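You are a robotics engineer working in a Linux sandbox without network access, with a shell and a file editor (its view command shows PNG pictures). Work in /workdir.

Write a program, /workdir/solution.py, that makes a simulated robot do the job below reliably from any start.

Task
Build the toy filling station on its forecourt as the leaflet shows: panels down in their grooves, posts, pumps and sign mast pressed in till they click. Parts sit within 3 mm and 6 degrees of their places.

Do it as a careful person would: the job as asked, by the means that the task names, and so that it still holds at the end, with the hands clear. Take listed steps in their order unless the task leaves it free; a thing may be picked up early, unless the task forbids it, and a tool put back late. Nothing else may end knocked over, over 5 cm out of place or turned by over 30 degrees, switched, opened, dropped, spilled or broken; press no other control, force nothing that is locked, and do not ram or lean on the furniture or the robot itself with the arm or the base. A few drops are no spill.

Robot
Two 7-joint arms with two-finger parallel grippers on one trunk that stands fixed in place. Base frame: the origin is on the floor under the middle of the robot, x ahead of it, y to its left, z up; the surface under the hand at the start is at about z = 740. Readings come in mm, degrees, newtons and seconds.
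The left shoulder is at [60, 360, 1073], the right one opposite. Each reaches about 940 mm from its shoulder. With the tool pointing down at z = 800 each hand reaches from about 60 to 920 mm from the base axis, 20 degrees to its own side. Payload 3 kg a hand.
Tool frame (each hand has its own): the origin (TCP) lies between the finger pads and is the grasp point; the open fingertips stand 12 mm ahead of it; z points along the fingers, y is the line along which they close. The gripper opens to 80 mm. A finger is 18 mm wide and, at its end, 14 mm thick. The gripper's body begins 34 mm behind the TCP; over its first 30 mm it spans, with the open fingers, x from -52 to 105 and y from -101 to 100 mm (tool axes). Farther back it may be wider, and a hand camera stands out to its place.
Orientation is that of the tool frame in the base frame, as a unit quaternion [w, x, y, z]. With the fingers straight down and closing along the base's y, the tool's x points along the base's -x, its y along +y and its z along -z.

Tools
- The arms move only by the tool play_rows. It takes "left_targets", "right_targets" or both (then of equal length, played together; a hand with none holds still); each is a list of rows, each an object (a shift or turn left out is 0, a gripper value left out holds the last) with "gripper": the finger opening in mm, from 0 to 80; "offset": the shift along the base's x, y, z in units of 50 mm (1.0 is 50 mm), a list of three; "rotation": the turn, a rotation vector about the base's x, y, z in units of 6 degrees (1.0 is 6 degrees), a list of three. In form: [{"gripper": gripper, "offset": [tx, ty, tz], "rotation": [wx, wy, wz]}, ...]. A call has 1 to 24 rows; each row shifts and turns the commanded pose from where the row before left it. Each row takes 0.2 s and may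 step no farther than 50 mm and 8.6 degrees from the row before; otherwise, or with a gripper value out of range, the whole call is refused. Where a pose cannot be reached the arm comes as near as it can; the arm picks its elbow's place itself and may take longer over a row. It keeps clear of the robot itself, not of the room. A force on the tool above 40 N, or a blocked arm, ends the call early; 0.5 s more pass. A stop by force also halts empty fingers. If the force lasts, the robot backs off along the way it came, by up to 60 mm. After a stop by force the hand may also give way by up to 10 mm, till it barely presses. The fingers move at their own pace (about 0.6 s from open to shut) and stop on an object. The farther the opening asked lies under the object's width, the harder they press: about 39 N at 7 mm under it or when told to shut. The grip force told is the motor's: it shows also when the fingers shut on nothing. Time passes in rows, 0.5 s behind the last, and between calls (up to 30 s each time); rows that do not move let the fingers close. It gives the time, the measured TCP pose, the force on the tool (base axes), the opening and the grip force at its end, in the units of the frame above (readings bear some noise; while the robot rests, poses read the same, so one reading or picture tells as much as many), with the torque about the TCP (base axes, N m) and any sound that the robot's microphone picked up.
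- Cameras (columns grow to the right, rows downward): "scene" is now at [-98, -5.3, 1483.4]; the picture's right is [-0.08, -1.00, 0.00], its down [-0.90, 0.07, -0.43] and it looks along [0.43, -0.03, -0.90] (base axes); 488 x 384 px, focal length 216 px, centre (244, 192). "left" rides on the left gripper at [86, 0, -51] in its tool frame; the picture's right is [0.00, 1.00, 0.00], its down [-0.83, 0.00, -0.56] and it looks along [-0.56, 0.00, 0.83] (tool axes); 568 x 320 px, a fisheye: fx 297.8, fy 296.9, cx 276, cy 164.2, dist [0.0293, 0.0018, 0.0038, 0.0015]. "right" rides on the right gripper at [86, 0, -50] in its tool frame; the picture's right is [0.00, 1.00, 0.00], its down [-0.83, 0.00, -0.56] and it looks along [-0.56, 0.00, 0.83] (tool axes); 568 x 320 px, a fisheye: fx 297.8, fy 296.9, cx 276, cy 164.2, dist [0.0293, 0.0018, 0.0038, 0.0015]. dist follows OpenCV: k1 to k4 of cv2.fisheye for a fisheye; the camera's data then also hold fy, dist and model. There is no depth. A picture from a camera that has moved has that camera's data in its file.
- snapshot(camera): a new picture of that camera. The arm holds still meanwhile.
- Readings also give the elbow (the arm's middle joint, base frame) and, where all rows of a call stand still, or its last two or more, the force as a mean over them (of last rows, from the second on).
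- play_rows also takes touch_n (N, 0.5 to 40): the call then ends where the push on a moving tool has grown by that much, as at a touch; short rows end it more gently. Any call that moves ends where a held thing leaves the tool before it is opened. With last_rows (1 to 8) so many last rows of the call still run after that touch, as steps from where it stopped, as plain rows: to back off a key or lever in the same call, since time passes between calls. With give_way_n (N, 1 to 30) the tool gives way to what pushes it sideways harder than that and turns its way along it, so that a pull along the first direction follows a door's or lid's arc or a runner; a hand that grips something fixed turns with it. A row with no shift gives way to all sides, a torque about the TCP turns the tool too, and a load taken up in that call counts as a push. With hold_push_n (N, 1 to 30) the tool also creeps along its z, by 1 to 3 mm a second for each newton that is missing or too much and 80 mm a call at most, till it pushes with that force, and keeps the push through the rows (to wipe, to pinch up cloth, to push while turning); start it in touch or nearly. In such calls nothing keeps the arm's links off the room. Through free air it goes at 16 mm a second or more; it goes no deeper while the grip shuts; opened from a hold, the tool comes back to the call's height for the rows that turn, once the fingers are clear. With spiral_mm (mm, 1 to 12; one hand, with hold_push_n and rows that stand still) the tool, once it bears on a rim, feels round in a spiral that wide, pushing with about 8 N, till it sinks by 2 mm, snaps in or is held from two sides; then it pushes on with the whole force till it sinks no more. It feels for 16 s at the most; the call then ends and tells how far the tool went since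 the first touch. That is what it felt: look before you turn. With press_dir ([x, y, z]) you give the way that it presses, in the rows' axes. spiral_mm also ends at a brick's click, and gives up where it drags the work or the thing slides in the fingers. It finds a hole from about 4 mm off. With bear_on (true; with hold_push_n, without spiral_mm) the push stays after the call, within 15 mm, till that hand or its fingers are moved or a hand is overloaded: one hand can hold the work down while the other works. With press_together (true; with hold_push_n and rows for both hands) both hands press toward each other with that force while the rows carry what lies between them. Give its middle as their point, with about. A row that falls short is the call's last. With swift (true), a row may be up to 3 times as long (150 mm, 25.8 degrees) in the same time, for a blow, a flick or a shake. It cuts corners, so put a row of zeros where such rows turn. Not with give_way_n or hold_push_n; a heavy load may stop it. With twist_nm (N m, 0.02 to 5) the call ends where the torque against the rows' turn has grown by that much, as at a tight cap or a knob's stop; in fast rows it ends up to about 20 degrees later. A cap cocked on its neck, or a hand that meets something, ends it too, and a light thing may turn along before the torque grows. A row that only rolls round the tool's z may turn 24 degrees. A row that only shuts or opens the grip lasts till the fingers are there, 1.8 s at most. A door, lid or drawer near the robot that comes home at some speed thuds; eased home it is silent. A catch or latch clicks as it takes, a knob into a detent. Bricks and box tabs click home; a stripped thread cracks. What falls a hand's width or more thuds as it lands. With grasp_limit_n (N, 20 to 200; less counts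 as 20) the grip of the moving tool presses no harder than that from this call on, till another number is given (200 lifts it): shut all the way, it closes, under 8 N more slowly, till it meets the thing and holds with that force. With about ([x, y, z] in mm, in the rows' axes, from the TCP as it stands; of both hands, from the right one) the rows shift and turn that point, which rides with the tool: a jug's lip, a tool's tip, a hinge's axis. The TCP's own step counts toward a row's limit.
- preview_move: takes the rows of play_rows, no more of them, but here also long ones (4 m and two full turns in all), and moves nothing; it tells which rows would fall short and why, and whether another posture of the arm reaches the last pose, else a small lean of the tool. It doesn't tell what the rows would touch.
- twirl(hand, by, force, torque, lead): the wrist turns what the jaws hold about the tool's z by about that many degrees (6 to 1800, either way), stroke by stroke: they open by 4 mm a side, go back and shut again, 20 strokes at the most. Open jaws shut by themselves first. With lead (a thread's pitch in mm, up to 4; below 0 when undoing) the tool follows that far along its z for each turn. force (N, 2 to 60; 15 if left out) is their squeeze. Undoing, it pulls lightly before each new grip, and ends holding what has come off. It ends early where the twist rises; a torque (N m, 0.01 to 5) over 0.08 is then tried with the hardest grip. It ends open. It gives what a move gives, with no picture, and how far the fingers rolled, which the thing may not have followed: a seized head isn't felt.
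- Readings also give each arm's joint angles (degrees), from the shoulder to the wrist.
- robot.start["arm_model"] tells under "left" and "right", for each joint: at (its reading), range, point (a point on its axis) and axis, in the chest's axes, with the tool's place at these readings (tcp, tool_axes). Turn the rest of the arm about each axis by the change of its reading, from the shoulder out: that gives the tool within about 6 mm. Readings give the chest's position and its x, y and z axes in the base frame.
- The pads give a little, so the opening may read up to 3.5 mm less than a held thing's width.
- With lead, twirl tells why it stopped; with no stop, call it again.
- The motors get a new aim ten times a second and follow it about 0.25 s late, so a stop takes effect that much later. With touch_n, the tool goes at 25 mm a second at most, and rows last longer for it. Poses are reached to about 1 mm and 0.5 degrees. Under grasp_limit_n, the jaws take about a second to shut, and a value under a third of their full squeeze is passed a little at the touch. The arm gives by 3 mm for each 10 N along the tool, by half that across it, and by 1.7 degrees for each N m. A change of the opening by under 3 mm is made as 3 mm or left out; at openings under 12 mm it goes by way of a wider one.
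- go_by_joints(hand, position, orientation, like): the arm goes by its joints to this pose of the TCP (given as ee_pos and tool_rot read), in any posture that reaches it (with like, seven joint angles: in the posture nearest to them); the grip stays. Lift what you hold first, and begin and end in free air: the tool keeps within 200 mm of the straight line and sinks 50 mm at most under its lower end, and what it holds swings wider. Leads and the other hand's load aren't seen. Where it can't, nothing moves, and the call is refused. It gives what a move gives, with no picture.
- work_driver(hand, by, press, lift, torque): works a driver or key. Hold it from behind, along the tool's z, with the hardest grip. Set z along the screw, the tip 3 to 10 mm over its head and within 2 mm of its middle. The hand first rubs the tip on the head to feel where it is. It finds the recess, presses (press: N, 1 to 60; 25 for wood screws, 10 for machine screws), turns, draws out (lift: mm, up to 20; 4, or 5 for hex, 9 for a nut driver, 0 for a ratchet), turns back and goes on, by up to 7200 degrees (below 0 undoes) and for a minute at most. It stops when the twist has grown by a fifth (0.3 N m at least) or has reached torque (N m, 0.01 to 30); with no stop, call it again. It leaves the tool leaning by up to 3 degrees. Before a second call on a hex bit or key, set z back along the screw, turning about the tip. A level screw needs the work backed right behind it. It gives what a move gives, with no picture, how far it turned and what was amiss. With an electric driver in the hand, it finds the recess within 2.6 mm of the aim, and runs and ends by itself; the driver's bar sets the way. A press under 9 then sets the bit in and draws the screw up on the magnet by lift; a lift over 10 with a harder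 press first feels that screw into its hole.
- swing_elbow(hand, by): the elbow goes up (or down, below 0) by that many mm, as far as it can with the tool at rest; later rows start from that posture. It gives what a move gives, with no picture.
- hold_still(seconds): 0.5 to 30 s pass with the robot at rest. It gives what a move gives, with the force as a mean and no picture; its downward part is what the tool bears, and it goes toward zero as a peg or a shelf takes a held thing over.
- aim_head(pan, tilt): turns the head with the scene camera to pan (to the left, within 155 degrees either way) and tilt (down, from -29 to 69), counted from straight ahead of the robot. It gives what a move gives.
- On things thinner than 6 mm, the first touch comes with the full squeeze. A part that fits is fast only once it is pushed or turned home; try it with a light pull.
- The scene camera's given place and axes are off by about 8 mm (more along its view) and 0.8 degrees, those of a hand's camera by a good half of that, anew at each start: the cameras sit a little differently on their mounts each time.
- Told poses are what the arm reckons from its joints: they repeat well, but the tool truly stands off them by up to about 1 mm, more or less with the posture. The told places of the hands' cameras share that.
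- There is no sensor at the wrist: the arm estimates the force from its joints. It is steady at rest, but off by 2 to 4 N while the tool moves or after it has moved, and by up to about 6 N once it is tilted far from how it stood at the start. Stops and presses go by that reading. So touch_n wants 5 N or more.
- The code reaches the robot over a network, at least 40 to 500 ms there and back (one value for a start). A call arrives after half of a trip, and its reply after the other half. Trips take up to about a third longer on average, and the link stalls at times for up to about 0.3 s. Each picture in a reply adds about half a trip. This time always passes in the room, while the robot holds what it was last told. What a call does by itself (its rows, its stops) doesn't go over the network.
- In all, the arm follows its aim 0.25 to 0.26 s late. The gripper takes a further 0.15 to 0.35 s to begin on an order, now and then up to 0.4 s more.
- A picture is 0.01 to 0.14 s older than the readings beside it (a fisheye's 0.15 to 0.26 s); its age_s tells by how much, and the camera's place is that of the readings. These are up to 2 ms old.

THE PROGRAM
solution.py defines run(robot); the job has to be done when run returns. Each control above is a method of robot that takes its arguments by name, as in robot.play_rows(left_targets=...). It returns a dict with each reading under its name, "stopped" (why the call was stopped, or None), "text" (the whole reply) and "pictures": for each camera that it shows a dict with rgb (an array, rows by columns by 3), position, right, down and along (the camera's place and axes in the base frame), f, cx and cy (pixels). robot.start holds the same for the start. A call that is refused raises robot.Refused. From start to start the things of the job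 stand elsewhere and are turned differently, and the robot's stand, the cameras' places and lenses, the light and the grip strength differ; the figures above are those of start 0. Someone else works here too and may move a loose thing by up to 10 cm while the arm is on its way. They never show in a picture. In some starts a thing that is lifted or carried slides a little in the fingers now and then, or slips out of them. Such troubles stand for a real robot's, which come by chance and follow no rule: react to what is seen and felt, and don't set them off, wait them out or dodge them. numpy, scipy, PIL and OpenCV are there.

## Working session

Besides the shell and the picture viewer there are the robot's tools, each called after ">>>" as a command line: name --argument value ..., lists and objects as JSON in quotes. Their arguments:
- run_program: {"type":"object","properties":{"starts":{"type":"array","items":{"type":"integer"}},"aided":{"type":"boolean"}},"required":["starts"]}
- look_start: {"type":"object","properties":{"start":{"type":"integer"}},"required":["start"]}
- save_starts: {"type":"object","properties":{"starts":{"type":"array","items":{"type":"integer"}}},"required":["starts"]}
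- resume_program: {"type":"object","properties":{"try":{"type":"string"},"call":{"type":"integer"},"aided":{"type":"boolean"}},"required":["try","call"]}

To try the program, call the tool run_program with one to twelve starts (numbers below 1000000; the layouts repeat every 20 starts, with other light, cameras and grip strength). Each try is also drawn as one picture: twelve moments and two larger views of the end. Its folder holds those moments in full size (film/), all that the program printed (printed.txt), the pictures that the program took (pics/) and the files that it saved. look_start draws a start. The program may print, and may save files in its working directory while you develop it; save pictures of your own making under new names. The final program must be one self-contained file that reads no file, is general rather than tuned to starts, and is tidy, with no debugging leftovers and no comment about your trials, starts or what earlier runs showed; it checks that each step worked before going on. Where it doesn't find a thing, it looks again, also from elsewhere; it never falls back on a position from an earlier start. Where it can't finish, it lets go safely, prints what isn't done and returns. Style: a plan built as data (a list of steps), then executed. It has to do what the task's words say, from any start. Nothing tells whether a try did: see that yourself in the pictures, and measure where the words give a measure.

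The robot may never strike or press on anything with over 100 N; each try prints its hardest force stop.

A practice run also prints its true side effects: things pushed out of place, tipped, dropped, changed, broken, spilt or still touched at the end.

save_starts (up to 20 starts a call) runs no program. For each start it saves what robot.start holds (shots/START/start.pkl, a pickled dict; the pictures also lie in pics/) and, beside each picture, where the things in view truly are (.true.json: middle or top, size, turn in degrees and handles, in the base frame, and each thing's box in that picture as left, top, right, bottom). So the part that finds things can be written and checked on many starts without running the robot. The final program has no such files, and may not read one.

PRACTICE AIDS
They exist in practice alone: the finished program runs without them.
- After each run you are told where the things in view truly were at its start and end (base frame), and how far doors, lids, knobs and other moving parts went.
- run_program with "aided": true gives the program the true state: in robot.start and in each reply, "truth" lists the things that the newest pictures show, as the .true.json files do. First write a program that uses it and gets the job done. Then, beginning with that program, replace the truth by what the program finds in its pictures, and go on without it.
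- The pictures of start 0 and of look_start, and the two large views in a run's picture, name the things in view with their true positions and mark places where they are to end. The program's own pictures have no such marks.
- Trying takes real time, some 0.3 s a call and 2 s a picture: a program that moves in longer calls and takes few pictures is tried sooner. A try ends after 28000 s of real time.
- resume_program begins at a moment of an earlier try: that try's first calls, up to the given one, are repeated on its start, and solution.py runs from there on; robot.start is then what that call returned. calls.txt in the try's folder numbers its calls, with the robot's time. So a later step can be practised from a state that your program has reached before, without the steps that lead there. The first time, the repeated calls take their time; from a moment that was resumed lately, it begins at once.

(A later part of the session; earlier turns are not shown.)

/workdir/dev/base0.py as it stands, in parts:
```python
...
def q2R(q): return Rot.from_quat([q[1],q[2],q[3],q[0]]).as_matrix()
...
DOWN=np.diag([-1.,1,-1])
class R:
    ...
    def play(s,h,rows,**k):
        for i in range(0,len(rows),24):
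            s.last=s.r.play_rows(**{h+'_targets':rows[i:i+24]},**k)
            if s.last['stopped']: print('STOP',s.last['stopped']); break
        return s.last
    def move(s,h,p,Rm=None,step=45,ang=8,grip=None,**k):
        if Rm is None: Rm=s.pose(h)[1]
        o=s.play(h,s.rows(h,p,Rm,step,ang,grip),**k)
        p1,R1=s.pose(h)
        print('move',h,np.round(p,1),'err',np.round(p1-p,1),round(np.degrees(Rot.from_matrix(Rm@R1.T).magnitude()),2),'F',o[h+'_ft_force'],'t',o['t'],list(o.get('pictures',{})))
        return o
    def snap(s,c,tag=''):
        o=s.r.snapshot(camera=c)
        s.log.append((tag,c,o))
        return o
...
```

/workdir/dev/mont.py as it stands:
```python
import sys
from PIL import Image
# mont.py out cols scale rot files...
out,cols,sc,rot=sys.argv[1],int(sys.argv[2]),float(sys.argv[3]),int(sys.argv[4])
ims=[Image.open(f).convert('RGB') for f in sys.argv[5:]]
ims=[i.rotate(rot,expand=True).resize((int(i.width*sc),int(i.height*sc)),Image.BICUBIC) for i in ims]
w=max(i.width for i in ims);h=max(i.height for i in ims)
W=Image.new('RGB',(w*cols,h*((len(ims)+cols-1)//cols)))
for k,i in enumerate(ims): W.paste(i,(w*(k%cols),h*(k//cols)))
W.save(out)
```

View /tmp/m1.png

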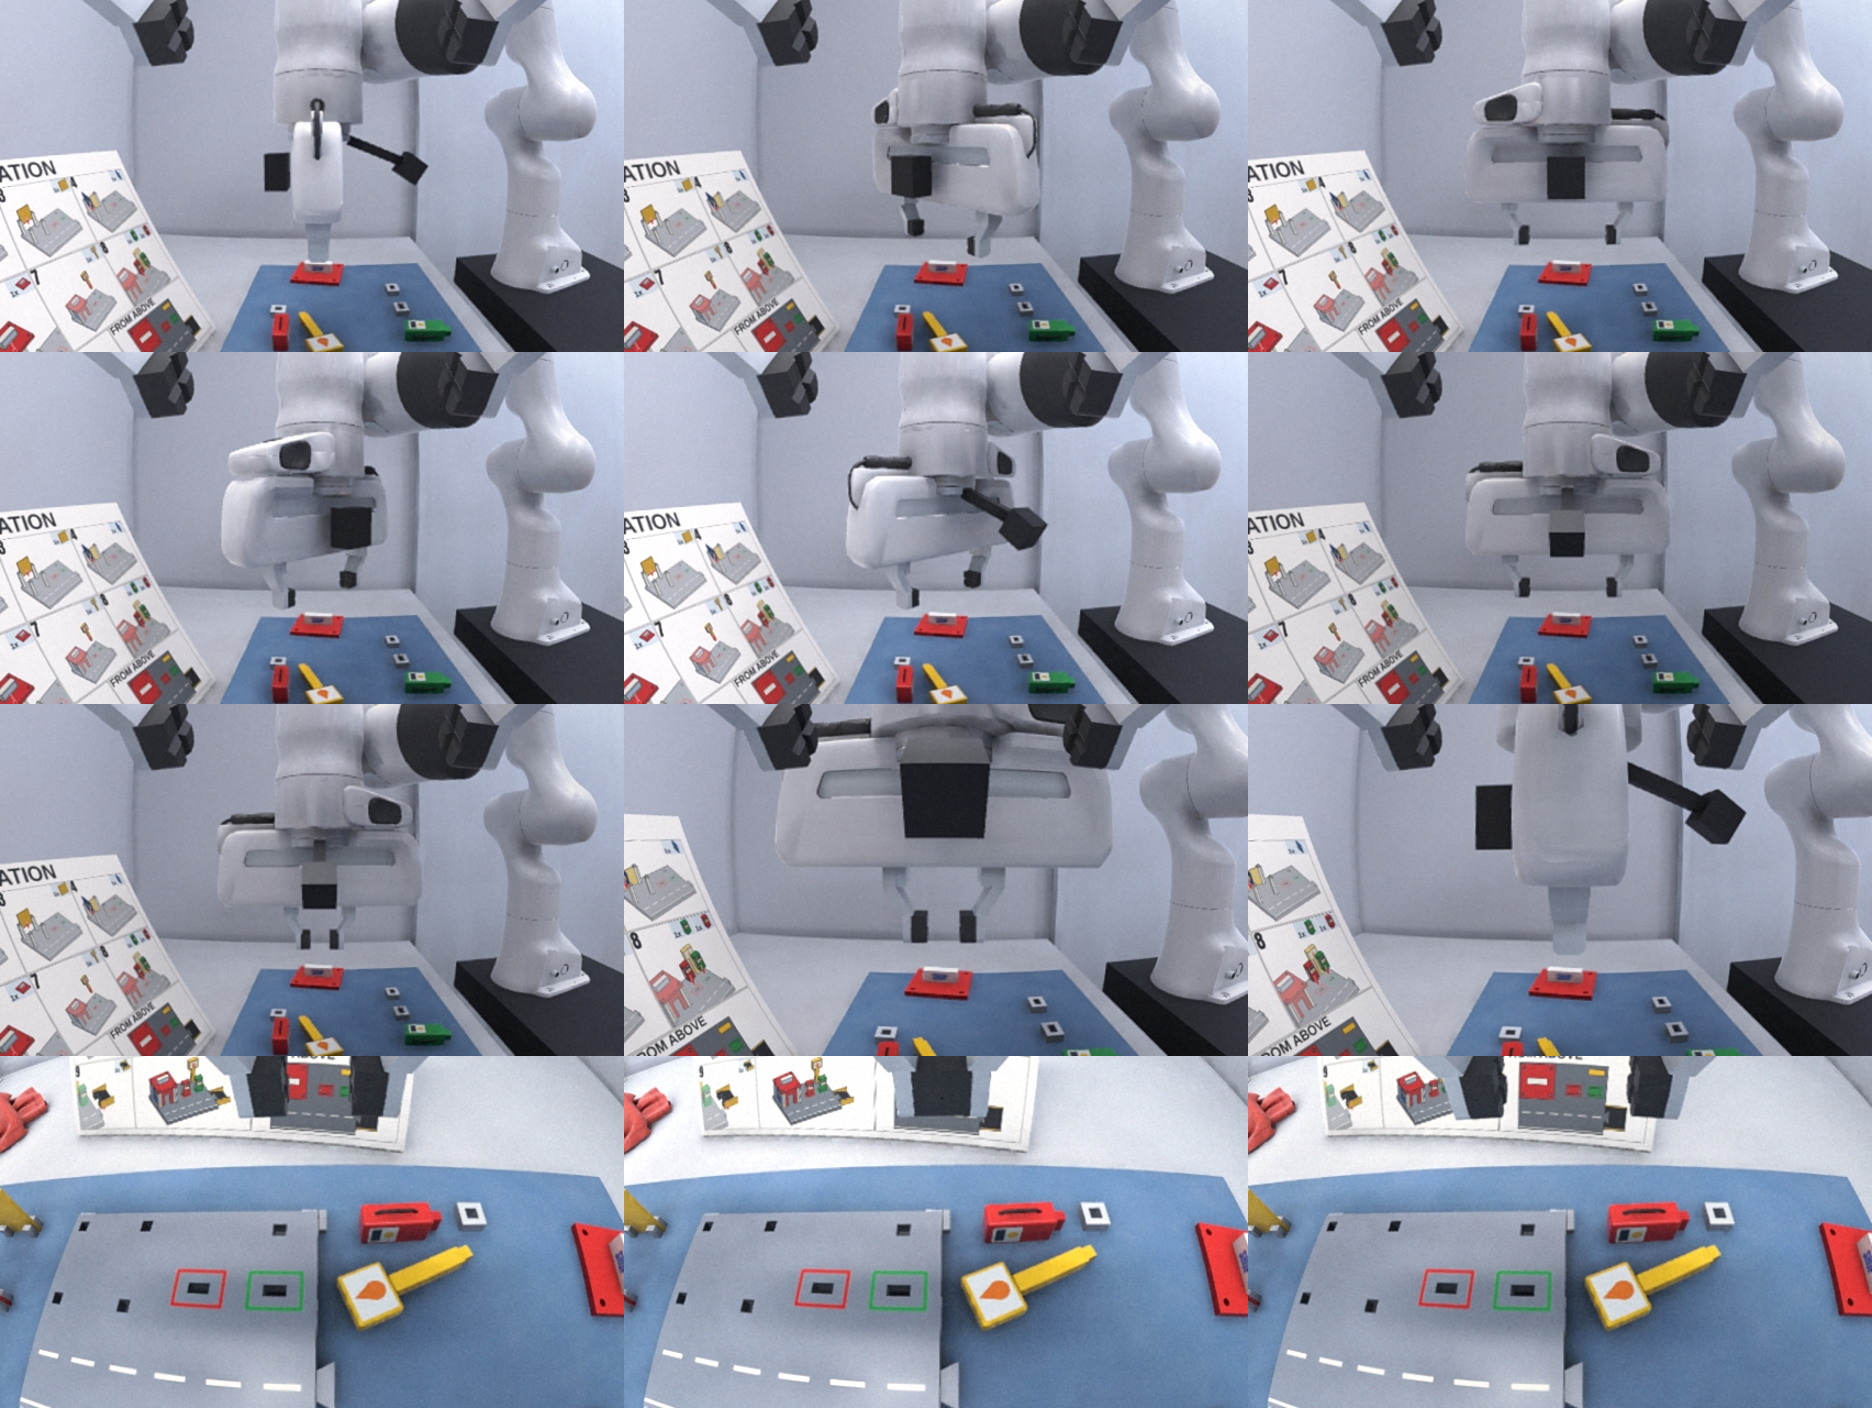

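```bash
cd /workdir; cat > dev/cam0.py <<'E'
import numpy as np, cv2, pickle
from scipy.spatial.transform import Rotation as Rot
def T_of(R,p):
    T=np.eye(4);T[:3,:3]=R;T[:3,3]=p;return T
def ortho(M):
    u,_,v=np.linalg.svd(M);return u@v
def twist(x): return T_of(Rot.from_rotvec(x[3:6],degrees=True).as_matrix(),x[:3])
class View:
    def __init__(s,pic,corr=np.eye(4)):
        s.rgb=pic['rgb']; s.T0=T_of(ortho(np.c_[pic['right'],pic['down'],pic['along']]),pic['position']); s.T=s.T0@corr
        s.f=np.array([pic['f'],pic.get('fy',pic['f'])]); s.c=np.array([pic['cx'],pic['cy']]); s.k=pic.get('dist')
    def project(s,P,T=None):
        T=s.T if T is None else T
        Q=(P-T[:3,3])@T[:3,:3]
        r=np.hypot(Q[...,0],Q[...,1])+1e-9; th=np.arctan2(r,Q[...,2]); t2=th*th; k=s.k
        d=th*(1+t2*(k[0]+t2*(k[1]+t2*(k[2]+t2*k[3]))))
        return Q[...,:2]*(d/r)[...,None]*s.f+s.c
    def plane(s,o,u,v,ur,vr,res):
        U,V=np.meshgrid(np.arange(ur[0],ur[1],res),np.arange(vr[0],vr[1],res))
        P=np.array(o)+U[...,None]*np.array(u)+V[...,None]*np.array(v)
        m=s.project(P).astype(np.float32)
        return cv2.remap(s.rgb,m[...,0],m[...,1],cv2.INTER_CUBIC)
def grid(im,ur,vr,res,step=10,col=(255,0,255)):
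    im=im.copy()
    for u in np.arange(np.ceil(ur[0]/step)*step,ur[1],step):
        for v in np.arange(np.ceil(vr[0]/step)*step,vr[1],step):
            x,y=int(round((u-ur[0])/res)),int(round((v-vr[0])/res)); cv2.drawMarker(im,(x,y),col,cv2.MARKER_CROSS,5,1)
    for u in np.arange(np.ceil(ur[0]/step/2)*step*2,ur[1],step*2): cv2.putText(im,'%d'%u,(int((u-ur[0])/res)-10,12),0,.4,col,1)
    for v in np.arange(np.ceil(vr[0]/step/2)*step*2,vr[1],step*2): cv2.putText(im,'%d'%v,(0,int((v-vr[0])/res)+4),0,.4,col,1)
    return im
def load(run):
    import glob
    L=pickle.load(open(glob.glob(f'/workdir/runs/{run:03d}_*/log.pkl')[0],'rb'))
    return [(t,c,o['pictures'][c],o) for t,c,o in L]
def save(n,im): cv2.imwrite(n,im[...,::-1])
E
cat > /tmp/a.py <<'E'
import sys; sys.path.insert(0,'/workdir/dev')
from cam0 import *
L=load(4)
print(L[0][3].keys()); print(L[0][3]['truth'][:2])
v=View(L[0][2])
ur=(-130,140);vr=(-100,100)
im=v.plane([455,-10,762],[0,-1,0],[-1,0,0],ur,vr,.2)
save('/tmp/m.png',grid(im,ur,vr,.2))
from base0 import q2R
for t,c,p,o in L[::4]:
    T=T_of(q2R(o[c+'_tool_rot']),o[c+'_ee_pos']); M=np.linalg.inv(T)@View(p).T
    print(c,np.round(M[:3,3],2),np.round(M[:3,2],4),np.round(M[:3,0],4),p['age_s'])
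E
python3 /tmp/a.py
```

```text
dict_keys(['stopped', 'text', 'taken', 'truth', 'pictures'])
[{'name': 'red door panel', 'centre': [450.0, 200.0, 782.0], 'size': [63.0, 4.0, 69.0], 'yaw': -90.0, 'tilt': 0, 'foot_top_z': [748.0, 817.0]}, {'name': 'blue window panel', 'centre': [450.0, 300.0, 782.0], 'size': [63.0, 4.0, 69.0], 'yaw': -90.0, 'tilt': 0, 'foot_top_z': [748.0, 817.0]}]Traceback (most recent call last):
  File "/tmp/a.py", line 11, in <module>
    T=T_of(q2R(o[c+'_tool_rot']),o[c+'_ee_pos']); M=np.linalg.inv(T)@View(p).T
               ~^^^^^^^^^^^^^^^
KeyError: 'right_tool_rot'
```

View /tmp/m.png

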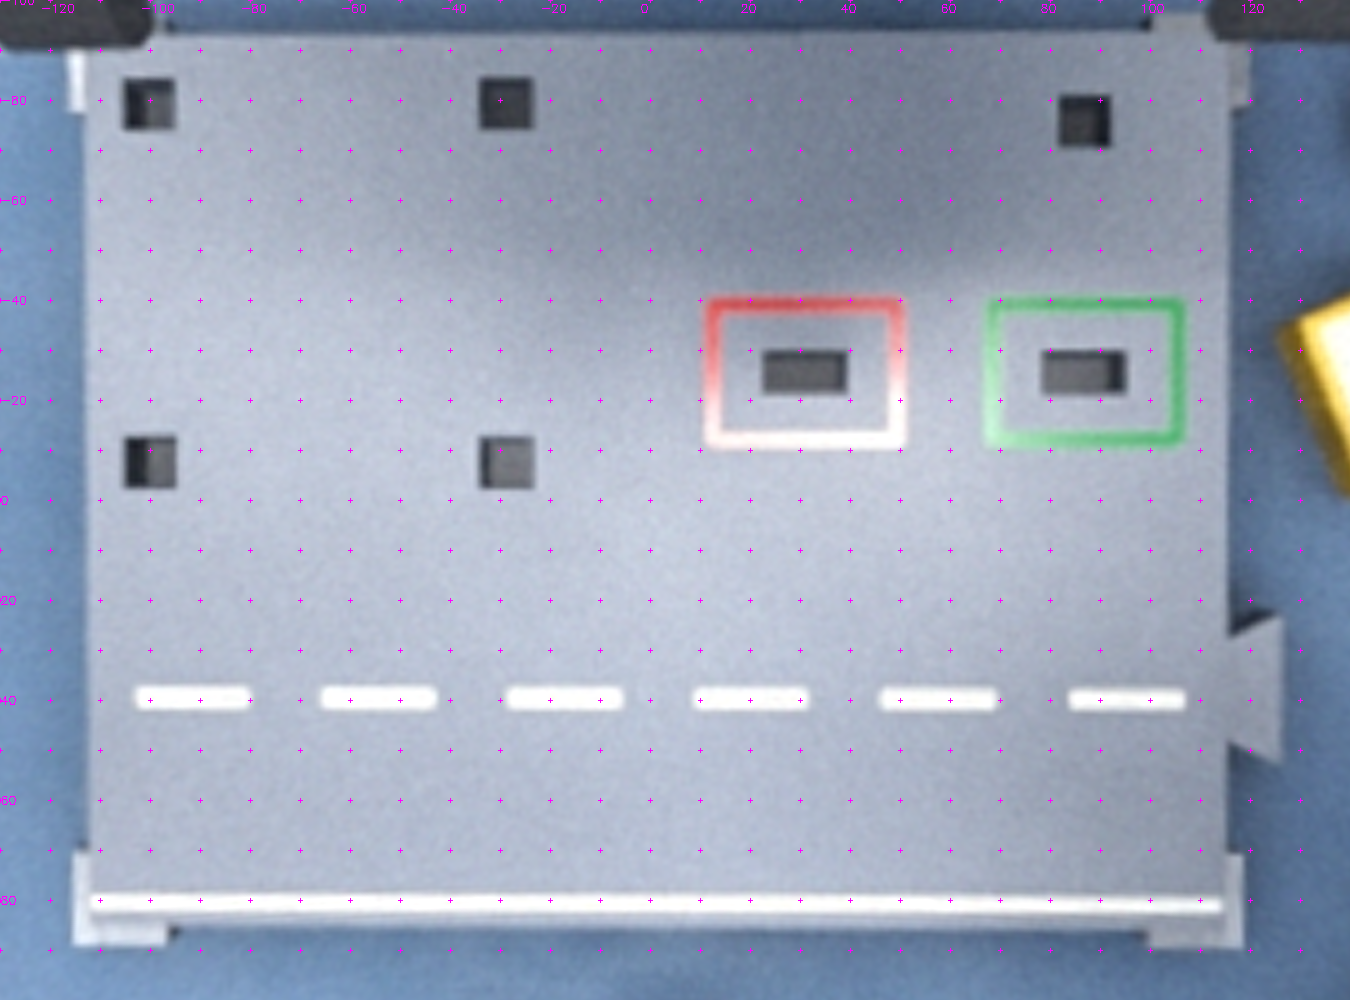

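```bash
cd /workdir; cat dev/base0.py > solution.py; cat >> solution.py <<'E'
def run(robot):
    r=R(robot); h='left'
    def show(tag):
        o=r.last
        extra=[l for l in o['text'].split('\n') if not l.startswith(('left_','right_','t:','chest','head','left joints','right joints'))]
        print(tag,o['t'],o[h+'_ee_pos'],o[h+'_tool_rot'],'F',o[h+'_ft_force'],o.get(h+'_mean force'),'gap',o[h+'_finger_gap'],o[h+'_grip_force'],o['stopped'],extra)
    def step(d,n=1,z=0,**k):
        r.play(h,[{'offset':[x/50/n for x in d]}]*n+[{}]*z,**k); show(f'step{d} {k}')
    r.move(h,[360,175,880],DOWN,grip=34); show('a')
    step([0,0,0]);step([0,0,0],z=2)
    for d in ([.3,0,0],[.3,0,0],[.3,0,0],[-.3,0,0],[-.3,0,0],[0,.3,0],[0,.3,0],[0,-.3,0],[0,-.3,0],[0,0,2],[0,0,-2],[0,0,10],[0,0,-10],[10,0,0],[-10,0,0]): step(d)
    r.snap(h,'pre')
    r.move(h,[360,175,822],DOWN); show('down')
    r.snap(h,'at')
    r.play(h,[{'gripper':0}]); show('shut')
    r.snap(h,'shut')
    step([0,0,15],3); step([0,0,40],2)
    r.snap(h,'held')
    r.move(h,[530,92,880],DOWN)
    r.move(h,[530,92,841],DOWN); show('over'); r.snap(h,'over')
    step([0,0,-20],10,touch_n=6); r.snap(h,'touch')
    r.play(h,[{}]*5,hold_push_n=20,spiral_mm=3); show('spiral'); print(r.last['text']); 
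    o=r.snap(h,'in'); print([t for t in o['truth'] if 'post' in t['name']])
    r.play(h,[{'gripper':34}]); show('open')
    step([0,0,50],2)
    o=r.snap(h,'done'); print([t for t in o['truth'] if 'post' in t['name']])
    r.save()
E
```

```text
(no output)
```

>>> run_program --starts '[0]' --aided true

```text
start 0: the program ran to its end; ended at 49 s after 36 calls; force stops 0; side effects: none; picture: runs/006_start0/film.png
truly, at the start (base frame, mm): red door panel middle [450.0, 200.0, 782.0], turned -90.0 degrees; blue window panel middle [450.0, 300.0, 782.0], turned -90.0 degrees; yellow wall panel middle [535.0, 200.0, 782.0], turned -90.0 degrees; red shop roof middle [485.0, -409.0, 762.0], turned 171.0 degrees; black toy ramp middle [304.0, 8.0, 758.0], turned -175.0 degrees; grooved post middle [360.0, 175.0, 792.0], turned -90.0 degrees; grooved post middle [360.0, 230.0, 792.0], turned -90.0 degrees; grooved post middle [360.0, 285.0, 792.0], turned -90.0 degrees; grooved post middle [360.0, 340.0, 792.0], turned -90.0 degrees; red toy fuel pump middle [533.0, -190.0, 762.0], turned -87.0 degrees; green toy fuel pump middle [333.0, -182.0, 758.0], turned 80.0 degrees; yellow sign mast middle [489.0, -195.0, 755.0], turned -158.0 degrees; filling station kit board middle [440.0, -30.0, 752.0], turned -90.0 degrees; toy forecourt middle [455.0, -16.0, 755.0], turned -90.0 degrees; filling station leaflet middle [757.0, -16.0, 873.0], turned -98.0 degrees
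truly, at the end (base frame, mm): red door panel middle [450.0, 200.0, 782.0], turned -90.0 degrees; blue window panel middle [450.0, 300.0, 782.0], turned -90.0 degrees; yellow wall panel middle [535.0, 200.0, 782.0], turned -90.0 degrees; red shop roof middle [485.0, -409.0, 762.0], turned 171.0 degrees; black toy ramp middle [304.0, 8.0, 758.0], turned -175.0 degrees; grooved post middle [530.0, 93.0, 797.0], turned -91.0 degrees; grooved post middle [360.0, 230.0, 792.0], turned -90.0 degrees; grooved post middle [360.0, 285.0, 792.0], turned -90.0 degrees; grooved post middle [360.0, 340.0, 792.0], turned -90.0 degrees; red toy fuel pump middle [533.0, -190.0, 762.0], turned 94.0 degrees; green toy fuel pump middle [333.0, -182.0, 758.0], turned 80.0 degrees; yellow sign mast middle [489.0, -195.0, 755.0], turned -158.0 degrees; toy forecourt middle [455.0, -16.0, 755.0], turned -90.0 degrees; filling station kit board middle [440.0, -30.0, 752.0], turned -90.0 degrees; filling station leaflet middle [757.0, -16.0, 873.0], turned -98.0 degrees; red t-shirt middle [733.0, 452.0, 772.0], its own corners (two of the hem, then the upper outer ends) [[654.0, 447.0, 741.0], [726.0, 456.0, 741.0], [782.0, 353.0, 741.0], [678.0, 528.0, 741.0]], the middle of its top edge [816.0, 430.0, 745.0], 20% lying open
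 tool got"]
spiral 45.9 [530.3, 93.4, 825.3] [0.0, 0.019, 1.0, -0.006] F [-2.1, -4.7, 8.1] [-1.14, -0.36, 6.94] gap 15.7 38.9 None ['the left tool went since the first touch: [0.0, 1.5, -0.7]']
t: 45.9
left_ee_pos: [530.3, 93.4, 825.3]
left_tool_rot: [0.0, 0.019, 1.0, -0.006]
left_ft_force: [-2.1, -4.7, 8.1]
left_mean force: [-1.14, -0.36, 6.94]
left_wrist_torque: [-0.23, -0.08, -0.03]
left_finger_gap: 15.7
left_grip_force: 38.9
left_joint angles: [20.0, 23.1, 8.9, 129.1, -6.2, 27.8, 31.5]
left_elbow: [242.9, 280.1, 1332.0]
right_ee_pos: [526.4, -264.8, 997.7]
right_tool_rot: [0.0, -0.001, 1.0, 0.0]
right_ft_force: [0.3, -0.3, 1.0]
right_mean force: [-0.64, 0.03, 0.6]
right_wrist_torque: [0.19, 0.08, 0.19]
right_finger_gap: 80.0
right_grip_force: 0.0
right_joint angles: [5.9, -6.6, 5.6, 138.0, 0.8, 48.7, 10.8]
right_elbow: [104.1, -346.9, 1395.9]
left joints allow a turn about the tool's z of: [280.0, -130.0]
the left tool went since the first touch: [0.0, 1.5, -0.7]
chest position: [-0.2, -0.0, 1072.9]
chest axes: [[1.0, 0.0, 0.0001], [0.0, 1.0, 0.0001], [-0.0001, -0.0001, 1.0]]
head pan, tilt: [-4.5, 64.2]
[{'name': 'grooved post', 'centre': [531.0, 93.0, 797.0], 'size': [16.0, 16.0, 87.0], 'yaw': -92.0, 'tilt': 1, 'foot_top_z': [753.0, 840.0]}, {'name': 'grooved post', 'centre': [360.0, 230.0, 792.0], 'size': [16.0, 16.0, 87.0], 'yaw': -90.0, 'tilt': 0, 'foot_top_z': [749.0, 836.0]}, {'name': 'grooved post', 'centre': [360.0, 285.0, 792.0], 'size': [16.0, 16.0, 87.0], 'yaw': -90.0, 'tilt': 0, 'foot_top_z': [749.0, 836.0]}, {'name': 'grooved post', 'centre': [360.0, 340.0, 792.0], 'size': [16.0, 16.0, 87.0], 'yaw': -90.0, 'tilt': 0, 'foot_top_z': [749.0, 836.0]}]
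open 47.9 [530.0, 93.3, 825.4] [0.001, 0.019, 1.0, -0.005] F [-0.2, 0.2, -0.2] [-0.11, 0.24, 0.11] gap 33.7 0.1 None []
step[0, 0, 50] {} 49.0 [530.7, 96.6, 870.7] [0.001, 0.007, 1.0, -0.001] F [-2.3, 0.5, -0.1] None gap 33.7 0.1 None []
[{'name': 'grooved post', 'centre': [530.0, 93.0, 797.0], 'size': [16.0, 16.0, 87.0], 'yaw': -91.0, 'tilt': 0, 'foot_top_z': [753.0, 840.0]}, {'name': 'grooved post', 'centre': [360.0, 230.0, 792.0], 'size': [16.0, 16.0, 87.0], 'yaw': -90.0, 'tilt': 0, 'foot_top_z': [749.0, 836.0]}, {'name': 'grooved post', 'centre': [360.0, 285.0, 792.0], 'size': [16.0, 16.0, 87.0], 'yaw': -90.0, 'tilt': 0, 'foot_top_z': [749.0, 836.0]}, {'name': 'grooved post', 'centre': [360.0, 340.0, 792.0], 'size': [16.0, 16.0, 87.0], 'yaw': -90.0, 'tilt': 0, 'foot_top_z': [749.0, 836.0]}]
```

```bash
cd /workdir; d=$(ls -d runs/* | tail -1); echo $d; head -32 $d/printed.txt | cut -c1-400; F=($(ls $d/pics/*.png | tail -n +4)); python3 dev/mont.py /tmp/m1.png 3 1.1 180 ${F[@]:0:1} ${F[@]:2:3} ${F[@]:6:2}
```

```text
runs/006_start0
move left [360 175 880] err [-0.3  0.2  0. ] 0.16 F [-0.5, 0.3, 0.4] t 2.0 []
a 2.0 [359.7, 175.2, 880.0] [0.001, -0.001, 1.0, 0.0] F [-0.5, 0.3, 0.4] None gap 33.7 0.1 None []
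step[0, 0, 0] {} 2.9 [360.0, 175.0, 880.3] [0.0, 0.0, 1.0, 0.0] F [0.3, 0.3, 0.5] [0.25, 0.33, 0.46] gap 33.7 0.1 None []
step[0, 0, 0] {} 4.2 [360.0, 175.0, 880.3] [0.0, 0.0, 1.0, 0.0] F [0.3, 0.4, 0.5] [0.23, 0.32, 0.44] gap 33.7 0.1 None []
step[0.3, 0, 0] {} 5.1 [360.0, 175.0, 880.3] [0.0, 0.0, 1.0, 0.0] F [0.2, 0.4, 0.5] None gap 33.7 0.0 None []
step[0.3, 0, 0] {} 6.0 [361.2, 174.6, 879.3] [0.0, 0.0, 1.0, 0.0] F [0.2, 0.0, -0.5] None gap 33.7 0.0 None []
step[0.3, 0, 0] {} 6.8 [360.8, 174.6, 880.0] [0.0, 0.0, 1.0, 0.0] F [0.6, -0.1, 0.0] None gap 33.7 0.1 None []
step[-0.3, 0, 0] {} 7.8 [360.8, 174.6, 880.0] [0.0, 0.0, 1.0, 0.0] F [0.4, -0.3, -0.1] None gap 33.7 0.0 None []
step[-0.3, 0, 0] {} 8.6 [360.8, 174.6, 880.0] [0.0, 0.0, 1.0, 0.0] F [0.6, -0.3, -0.1] None gap 33.7 0.2 None []
step[0, 0.3, 0] {} 9.5 [360.8, 174.6, 880.0] [0.0, 0.0, 1.0, 0.0] F [0.6, -0.2, -0.1] None gap 33.7 0.1 None []
step[0, 0.3, 0] {} 10.4 [360.8, 174.7, 880.0] [0.0, 0.0, 1.0, 0.0] F [0.5, -0.3, 0.0] None gap 33.7 0.0 None []
step[0, -0.3, 0] {} 11.3 [360.8, 174.6, 880.0] [0.0, 0.0, 1.0, 0.0] F [0.4, -0.1, 0.1] None gap 33.7 0.0 None []
step[0, -0.3, 0] {} 12.2 [360.8, 174.6, 880.0] [0.0, 0.0, 1.0, 0.0] F [0.5, -0.2, 0.0] None gap 33.7 0.1 None []
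step[0, 0, 2] {} 13.0 [360.7, 174.7, 881.9] [0.0, 0.0, 1.0, 0.0] F [-0.3, -0.5, -1.2] None gap 33.7 0.0 None []
step[0, 0, -2] {} 13.9 [360.7, 174.5, 879.5] [0.001, 0.0, 1.0, 0.0] F [-0.1, 0.9, -0.3] None gap 33.7 0.0 None []
step[0, 0, 10] {} 14.8 [360.4, 174.9, 889.5] [0.0, 0.0, 1.0, 0.0] F [-0.8, -1.4, -2.6] None gap 33.7 0.1 None []
step[0, 0, -10] {} 15.7 [360.3, 174.6, 879.8] [0.0, 0.0, 1.0, 0.0] F [-0.9, -0.9, 1.1] None gap 33.7 0.1 None []
step[10, 0, 0] {} 16.6 [370.3, 175.1, 879.8] [0.0, 0.0, 1.0, 0.0] F [-2.0, -1.0, -1.4] None gap 33.7 0.0 None []
step[-10, 0, 0] {} 17.5 [360.9, 175.1, 879.8] [0.001, 0.0, 1.0, 0.0] F [-0.7, 0.4, -1.3] None gap 33.7 0.1 None []
move left [360 175 822] err [-0.3 -0.6 -0.1] 0.11 F [-1.0, 0.3, 0.2] t 18.8 []
down 18.8 [359.7, 174.4, 821.9] [0.0, 0.0, 1.0, 0.001] F [-1.0, 0.3, 0.2] None gap 33.7 0.0 None []
shut 20.4 [359.6, 174.5, 821.8] [-0.003, 0.0, 1.0, 0.0] F [0.7, -0.8, -1.1] [0.14, -0.52, -0.73] gap 15.7 39.1 None []
step[0, 0, 15] {} 22.0 [359.7, 174.6, 836.9] [-0.003, 0.0, 1.0, 0.0] F [-1.1, -0.9, -1.2] None gap 15.7 39.3 None []
step[0, 0, 40] {} 23.0 [359.3, 173.7, 877.6] [-0.003, 0.0, 1.0, 0.0] F [-0.2, 0.9, -2.8] None gap 15.7 39.2 None []
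move left [530  92 880] err [ 0.   1.  -1.4] 0.2 F [0.3, -0.4, -0.4] t 24.9 []
move left [530  92 841] err [ 0.  -0.3  1.9] 0.36 F [-2.0, 0.0, -2.1] t 25.9 []
over 25.9 [530.0, 91.7, 842.9] [0.003, -0.001, 1.0, 0.0] F [-2.0, 0.0, -2.1] None gap 15.7 39.1 None []
STOP stopped in row 6 (left hand): the force on the tool changed by as much as was asked; the commanded pose now lies on the row's line, as far along as the tool got
step[0, 0, -20] {'touch_n': 6} 28.0 [530.2, 92.1, 833.6] [0.002, -0.001, 1.0, 0.001] F [-1.4, -0.2, -0.2] None gap 15.7 39.0 stopped in row 6 (left hand): the force on the tool changed by as much as was asked; the commanded pose now lies on the row's line, as far along as the tool got ["stopped in row 6 (left hand): the force on the tool changed by as much as was asked; the commanded pose now lies
spiral 45.9 [530.3, 93.4, 825.3] [0.0, 0.019, 1.0, -0.006] F [-2.1, -4.7, 8.1] [-1.14, -0.36, 6.94] gap 15.7 38.9 None ['the left tool went since the first touch: [0.0, 1.5, -0.7]']
t: 45.9
left_ee_pos: [530.3, 93.4, 825.3]
```

View /tmp/m1.png

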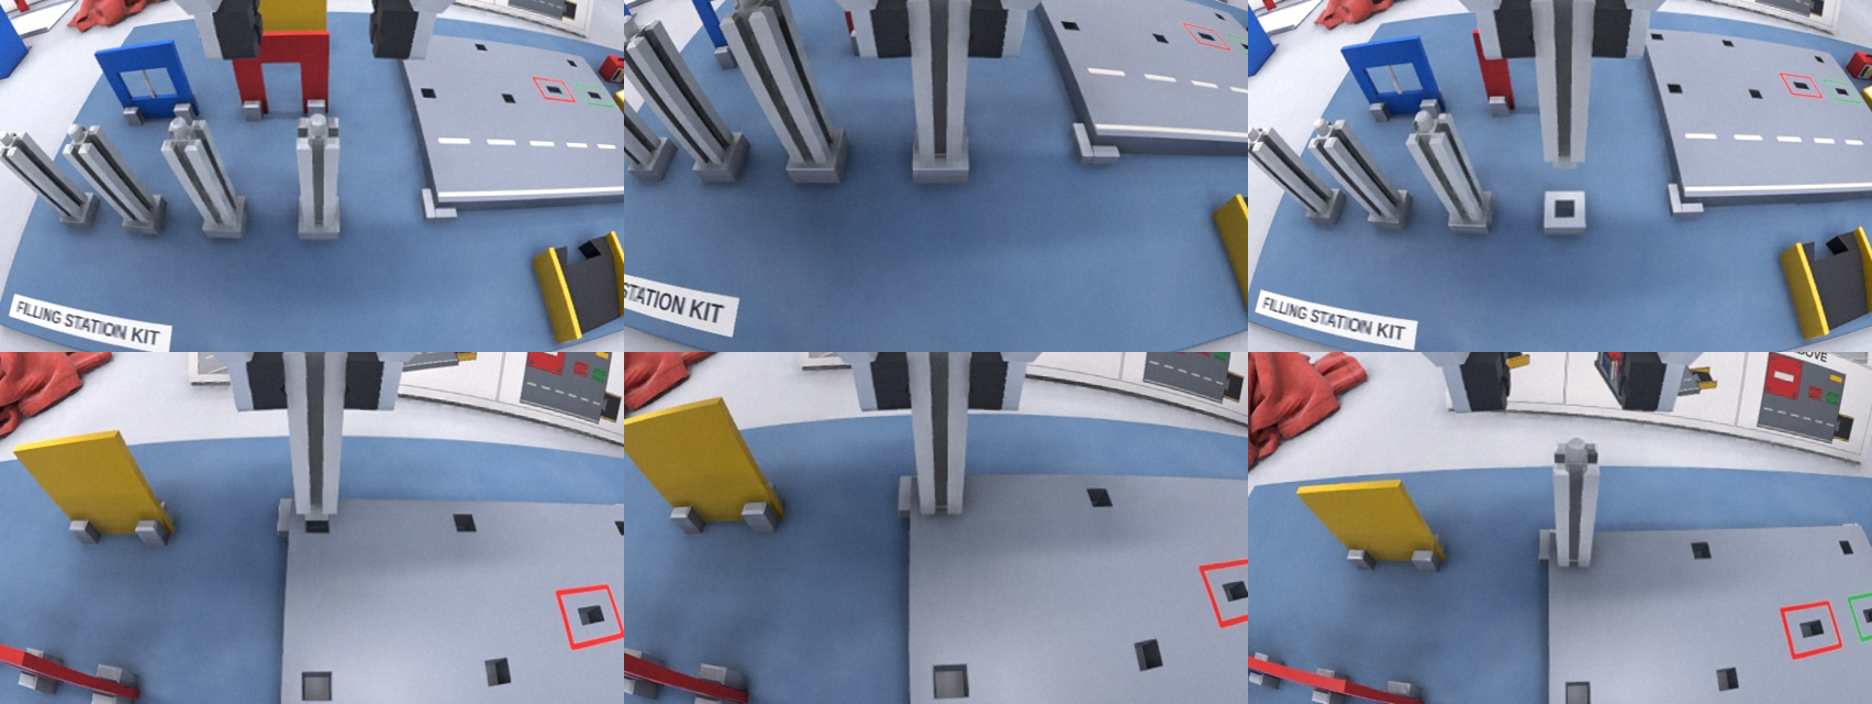

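```bash
cd /workdir; cat >> dev/base0.py <<'E'
    def show(s,h,tag):
        o=s.last
        extra=[l[:90] for l in o['text'].split('\n') if not l.startswith(('left_','right_','t:','chest','head','left joints','right joints'))]
        w=Rot.from_matrix(q2R(o[h+'_tool_rot'])@DOWN.T).as_rotvec(degrees=True)
        print(tag,o['t'],o[h+'_ee_pos'],np.round(w,1),'F',o[h+'_ft_force'],'M',o[h+'_wrist_torque'],'gap',o[h+'_finger_gap'],o[h+'_grip_force'],extra)
    def step(s,h,d,n=1,z=0,quiet=False,**k):
        s.last=s.r.play_rows(**{h+'_targets':[{'offset':[x/50/n for x in d]}]*n+[{}]*z},**k)
        if not quiet: s.show(h,f'step{np.round(d,1)} {k or ""}')
    def truth(s,h,name):
        o=s.snap(h,name); print([(t['centre'],t['yaw'],t['tilt'],t['foot_top_z']) for t in o['truth'] if name in t['name']])
E
cat dev/base0.py > solution.py; cat >> solution.py <<'E'
def run(robot):
    r=R(robot); h='left'
    r.move(h,[360,175,880],DOWN,grip=34); r.move(h,[360,175,822],DOWN); r.play(h,[{'gripper':0}]); r.show(h,'shut')
    r.step(h,[0,0,60],4)
    r.move(h,[530,92.5,880],DOWN); r.step(h,[0,0,-40],3,2)
    cur=np.array([0,0.])
    for off in ([0,0],[1,0],[-1,0],[0,1],[0,-1],[2,0],[-2,0],[0,2],[0,-2]):
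        d=np.array(off)-cur; cur=np.array(off,float)
        r.step(h,[d[0],d[1],0],1,1,quiet=True); r.show(h,f'OFF {off}')
        r.step(h,[0,0,-10],4,2)
        r.step(h,[0,0,10],2,quiet=True)
    r.step(h,[-cur[0],-cur[1],0],1,1)
    r.step(h,[0,0,-13],5,2)
    for i in range(9):
        r.step(h,[0,0,-1],1,2)
    print(r.last['text'][-500:]); print(r.last.keys())
    r.truth(h,'post')
    r.step(h,[0,0,6],2,2)
    for i in range(4): r.step(h,[0,0,1.5],1,2)
    r.truth(h,'post')
    r.save()
E
```

```text
(no output)
```

>>> run_program --starts '[0]' --aided true

```text
start 0: the program ran to its end; ended at 68 s after 51 calls; force stops 0; side effects: fs post is still touched; picture: runs/007_start0/film.png
truly, at the start (base frame, mm): red door panel middle [450.0, 200.0, 782.0], turned -90.0 degrees; blue window panel middle [450.0, 300.0, 782.0], turned -90.0 degrees; yellow wall panel middle [535.0, 200.0, 782.0], turned -90.0 degrees; red shop roof middle [485.0, -409.0, 762.0], turned 171.0 degrees; black toy ramp middle [304.0, 8.0, 758.0], turned -175.0 degrees; grooved post middle [360.0, 175.0, 792.0], turned -90.0 degrees; grooved post middle [360.0, 230.0, 792.0], turned -90.0 degrees; grooved post middle [360.0, 285.0, 792.0], turned -90.0 degrees; grooved post middle [360.0, 340.0, 792.0], turned -90.0 degrees; red toy fuel pump middle [533.0, -190.0, 762.0], turned -87.0 degrees; green toy fuel pump middle [333.0, -182.0, 758.0], turned 80.0 degrees; yellow sign mast middle [489.0, -195.0, 755.0], turned -158.0 degrees; filling station kit board middle [440.0, -30.0, 752.0], turned -90.0 degrees; toy forecourt middle [455.0, -16.0, 755.0], turned -90.0 degrees; filling station leaflet middle [757.0, -16.0, 873.0], turned -98.0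 degrees
truly, at the end (base frame, mm): red door panel middle [450.0, 200.0, 782.0], turned -90.0 degrees; blue window panel middle [450.0, 300.0, 782.0], turned -90.0 degrees; yellow wall panel middle [535.0, 200.0, 782.0], turned -90.0 degrees; red shop roof middle [485.0, -409.0, 762.0], turned 171.0 degrees; black toy ramp middle [304.0, 8.0, 758.0], turned -175.0 degrees; grooved post middle [530.0, 92.0, 799.0], turned -90.0 degrees; grooved post middle [360.0, 230.0, 792.0], turned -90.0 degrees; grooved post middle [360.0, 285.0, 792.0], turned -90.0 degrees; grooved post middle [360.0, 340.0, 792.0], turned -90.0 degrees; red toy fuel pump middle [533.0, -190.0, 762.0], turned 91.0 degrees; green toy fuel pump middle [333.0, -182.0, 758.0], turned 80.0 degrees; yellow sign mast middle [489.0, -195.0, 755.0], turned -158.0 degrees; toy forecourt middle [455.0, -16.0, 757.0], turned -90.0 degrees; filling station kit board middle [440.0, -30.0, 752.0], turned -90.0 degrees; filling station leaflet middle [757.0, -16.0, 873.0], turned -98.0 degrees; red t-shirt middle [733.0, 452.0, 772.0], its own corners (two of the hem, then the upper outer ends) [[654.0, 447.0, 741.0], [726.0, 456.0, 741.0], [782.0, 353.0, 741.0], [678.0, 528.0, 741.0]], the middle of its top edge [816.0, 430.0, 745.0], 20% lying open
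5.7 39.1 []
step[ 0  0 -1]  56.6 [530.8, 92.3, 825.9] [-0.1 -0.1  0. ] F [0.6, -2.0, 11.0] M [0.03, -0.01, -0.04] gap 15.7 39.2 []
step[ 0  0 -1]  57.9 [530.7, 91.9, 825.6] [ 0.1 -0.1  0.1] F [-1.2, 0.2, 13.5] M [-0.01, -0.21, -0.05] gap 15.7 39.2 []
step[ 0  0 -1]  59.2 [530.8, 92.0, 825.4] [0.  0.  0.1] F [-2.1, -0.7, 15.5] M [-0.06, -0.18, -0.05] gap 15.7 38.7 []
step[ 0  0 -1]  60.4 [531.1, 92.3, 824.7] [0.  0.1 0.1] F [-1.4, -0.1, 17.2] M [0.12, 0.11, 0.02] gap 15.7 39.0 ['heard: snap']
ool_rot: [0.0, -0.001, 1.0, 0.0]
right_ft_force: [-0.3, -0.1, 0.7]
right_mean force: [-0.37, -0.11, 0.66]
right_wrist_torque: [0.13, -0.05, 0.03]
right_finger_gap: 80.0
right_grip_force: 0.1
right_joint angles: [5.9, -6.7, 5.6, 138.0, 0.8, 48.7, 10.8]
right_elbow: [104.1, -346.9, 1395.9]
left joints allow a turn about the tool's z of: [280.0, -130.0]
chest position: [-0.4, 0.1, 1072.9]
chest axes: [[1.0, 0.0, 0.0003], [0.0, 1.0, 0.0], [-0.0003, 0.0, 1.0]]
head pan, tilt: [-4.5, 64.2]
heard: snap
dict_keys(['stopped', 'text', 't', 'left_ee_pos', 'left_tool_rot', 'left_ft_force', 'left_mean force', 'left_wrist_torque', 'left_finger_gap', 'left_grip_force', 'left_joint angles', 'left_elbow', 'right_ee_pos', 'right_tool_rot', 'right_ft_force', 'right_mean force', 'right_wrist_torque', 'right_finger_gap', 'right_grip_force', 'right_joint angles', 'right_elbow', "left joints allow a turn about the tool's z of", 'chest position', 'chest axes', 'head pan, tilt', 'heard', 'truth', 'pictures'])
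[([531.0, 92.0, 796.0], -90.0, 0, [752.0, 839.0]), ([360.0, 230.0, 792.0], -90.0, 0, [749.0, 836.0]), ([360.0, 285.0, 792.0], -90.0, 0, [749.0, 836.0]), ([360.0, 340.0, 792.0], -90.0, 0, [749.0, 836.0])]
step[0 0 6]  62.1 [530.9, 92.4, 824.8] [0.  0.  0.1] F [3.2, -1.2, 4.1] M [0.12, -0.05, -0.02] gap 15.7 38.9 []
step[0.  0.  1.5]  63.4 [530.8, 92.4, 824.8] [0.  0.  0.1] F [4.7, -1.8, 1.9] M [0.1, -0.08, -0.03] gap 15.7 39.3 []
step[0.  0.  1.5]  64.7 [530.4, 92.6, 826.5] [ 0.  -0.3  0.1] F [4.2, -1.9, -2.1] M [0.14, -0.22, -0.23] gap 15.7 39.0 []
step[0.  0.  1.5]  66.0 [530.5, 92.0, 827.4] [ 0.2 -0.2  0. ] F [1.5, -2.1, -4.5] M [0.19, -0.15, -0.31] gap 15.7 38.7 []
step[0.  0.  1.5]  67.2 [530.3, 91.9, 828.5] [ 0.3 -0.2  0. ] F [0.4, -0.4, -5.6] M [0.08, -0.37, -0.32] gap 15.7 39.4 []
[([530.0, 92.0, 799.0], -90.0, 1, [756.0, 843.0]), ([360.0, 230.0, 792.0], -90.0, 0, [749.0, 836.0]), ([360.0, 285.0, 792.0], -90.0, 0, [749.0, 836.0]), ([360.0, 340.0, 792.0], -90.0, 0, [749.0, 836.0])]
```

```bash
cd /workdir; d=$(ls -d runs/* | tail -1); echo $d; head -38 $d/printed.txt | cut -c1-200
```

```text
runs/007_start0
move left [360 175 880] err [-0.5 -0.2 -0.4] 0.26 F [-0.7, 0.5, 0.2] t 2.0 []
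move left [360 175 822] err [ 0.1 -0.7  0.7] 0.11 F [-1.5, 1.0, 0.9] t 3.1 []
shut 4.4 [360.4, 174.1, 821.8] [0.1 0.5 0. ] F [0.3, 1.2, 0.0] M [-0.13, -0.08, -0.03] gap 15.7 38.9 []
step[ 0  0 60]  6.0 [360.3, 174.5, 882.6] [0.  0.3 0. ] F [-1.7, -0.2, -1.6] M [0.07, -0.38, -0.31] gap 15.7 39.1 []
move left [530.   92.5 880. ] err [-0.2  0.1 -0.4] 0.28 F [0.3, 1.1, -2.4] t 7.8 []
step[  0   0 -40]  9.4 [529.9, 92.7, 839.8] [0.1 0.1 0.1] F [-0.4, 0.5, 0.3] M [-0.01, -0.26, -0.07] gap 15.7 39.0 []
OFF [0, 0] 10.5 [529.9, 92.7, 839.9] [0.1 0.1 0.1] F [-0.3, 0.6, 0.2] M [-0.02, -0.26, -0.04] gap 15.7 38.1 []
step[  0   0 -10]  12.4 [530.3, 92.5, 830.0] [0.  0.  0.1] F [-1.7, -0.8, -0.6] M [0.22, -0.45, -0.09] gap 15.7 39.0 []
OFF [1, 0] 14.5 [530.8, 92.6, 839.7] [0.1 0.1 0.1] F [-1.7, -1.4, -2.0] M [0.15, -0.44, -0.13] gap 15.7 39.0 []
step[  0   0 -10]  16.4 [531.1, 92.6, 833.7] [0.1 0.1 0. ] F [-4.7, 2.1, 8.7] M [0.02, -0.36, 0.04] gap 15.7 39.3 []
OFF [-1, 0] 18.5 [529.1, 92.6, 840.3] [0.1 0.1 0.1] F [0.6, 0.8, -1.1] M [-0.02, -0.21, -0.24] gap 15.7 39.4 []
step[  0   0 -10]  20.4 [529.3, 92.8, 834.9] [0.2 0.3 0. ] F [-3.8, 2.8, 11.8] M [0.05, 0.02, -0.06] gap 15.7 38.9 []
OFF [0, 1] 22.6 [530.1, 94.0, 839.8] [0.1 0.1 0.1] F [-1.2, 1.8, -0.6] M [-0.44, -0.38, -0.14] gap 15.7 38.9 []
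step[  0   0 -10]  24.5 [530.5, 93.6, 834.7] [0.2 0.3 0.1] F [-3.2, 3.0, 9.5] M [-0.06, 0.13, -0.27] gap 15.7 39.1 []
OFF [0, -1] 26.6 [529.8, 92.1, 839.6] [0.1 0.1 0.1] F [-0.4, 0.2, -2.8] M [-0.25, -0.07, -0.19] gap 15.7 39.4 []
step[  0   0 -10]  28.5 [530.2, 91.2, 830.0] [0.1 0.  0.1] F [-0.5, 0.6, 1.3] M [0.01, -0.18, -0.15] gap 15.7 39.3 []
OFF [2, 0] 30.6 [532.3, 92.2, 839.4] [0.1 0.1 0.1] F [-0.4, -0.3, -0.2] M [0.0, -0.24, 0.06] gap 15.7 39.0 []
step[  0   0 -10]  32.5 [532.5, 92.0, 834.6] [0.1 0.2 0. ] F [-3.8, 1.5, 11.7] M [0.02, -0.05, -0.06] gap 15.7 39.2 []
OFF [-2, 0] 34.7 [527.9, 93.0, 839.7] [0.1 0.  0.1] F [0.9, -1.7, -2.4] M [0.29, -0.12, -0.02] gap 15.7 39.1 []
step[  0   0 -10]  36.6 [528.2, 92.7, 834.7] [0.2 0.3 0. ] F [-3.4, 1.4, 12.1] M [0.14, -0.07, 0.01] gap 15.7 38.9 []
OFF [0, 2] 38.7 [530.1, 94.7, 839.6] [0.1 0.1 0.1] F [-2.0, -0.8, -2.5] M [0.01, -0.51, -0.31] gap 15.7 39.2 []
step[  0   0 -10]  40.6 [530.6, 94.6, 834.8] [0.2 0.2 0.1] F [-3.8, 1.8, 10.7] M [0.22, -0.16, 0.05] gap 15.7 39.1 []
OFF [0, -2] 42.8 [530.1, 90.6, 839.8] [0.1 0.1 0.1] F [-1.1, 1.1, 0.4] M [-0.14, -0.26, -0.27] gap 15.7 39.4 []
step[  0   0 -10]  44.7 [530.5, 90.7, 833.8] [0.1 0.  0.1] F [-1.3, 1.4, 8.0] M [-0.05, -0.07, -0.03] gap 15.7 38.8 []
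step[-0.  2.  0.]  46.9 [530.3, 92.4, 840.3] [0.1 0.  0.1] F [-0.1, -1.0, -2.1] M [0.1, -0.16, -0.15] gap 15.7 38.8 []
step[  0   0 -13]  49.0 [530.4, 92.7, 826.8] [0.  0.  0.1] F [0.8, -1.4, -0.6] M [-0.09, -0.2, 0.25] gap 15.7 39.0 []
step[ 0  0 -1]  50.2 [530.5, 92.6, 826.2] [0.  0.  0.1] F [0.3, -1.7, 0.8] M [0.09, -0.26, 0.04] gap 15.7 39.3 []
step[ 0  0 -1]  51.5 [530.6, 92.5, 826.1] [0.1 0.1 0.1] F [0.2, -1.1, 2.3] M [0.09, -0.22, 0.04] gap 15.7 39.1 []
step[ 0  0 -1]  52.8 [530.3, 92.5, 826.1] [ 0.  -0.1  0.1] F [1.1, -1.7, 4.1] M [0.12, -0.25, 0.16] gap 15.7 39.3 []
step[ 0  0 -1]  54.0 [530.7, 92.3, 826.0] [0.1 0.1 0.1] F [0.1, -0.7, 7.1] M [0.03, 0.02, 0.0] gap 15.7 39.0 []
step[ 0  0 -1]  55.3 [530.7, 92.2, 826.0] [ 0.1 -0.1  0.1] F [0.9, -0.8, 8.9] M [0.07, -0.04, 0.0] gap 15.7 39.1 []
step[ 0  0 -1]  56.6 [530.8, 92.3, 825.9] [-0.1 -0.1  0. ] F [0.6, -2.0, 11.0] M [0.03, -0.01, -0.04] gap 15.7 39.2 []
step[ 0  0 -1]  57.9 [530.7, 91.9, 825.6] [ 0.1 -0.1  0.1] F [-1.2, 0.2, 13.5] M [-0.01, -0.21, -0.05] gap 15.7 39.2 []
step[ 0  0 -1]  59.2 [530.8, 92.0, 825.4] [0.  0.  0.1] F [-2.1, -0.7, 15.5] M [-0.06, -0.18, -0.05] gap 15.7 38.7 []
step[ 0  0 -1]  60.4 [531.1, 92.3, 824.7] [0.  0.1 0.1] F [-1.4, -0.1, 17.2] M [0.12, 0.11, 0.02] gap 15.7 39.0 ['heard: snap']
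ool_rot: [0.0, -0.001, 1.0, 0.0]
right_ft_force: [-0.3, -0.1, 0.7]
right_mean force: [-0.37, -0.11, 0.66]
```

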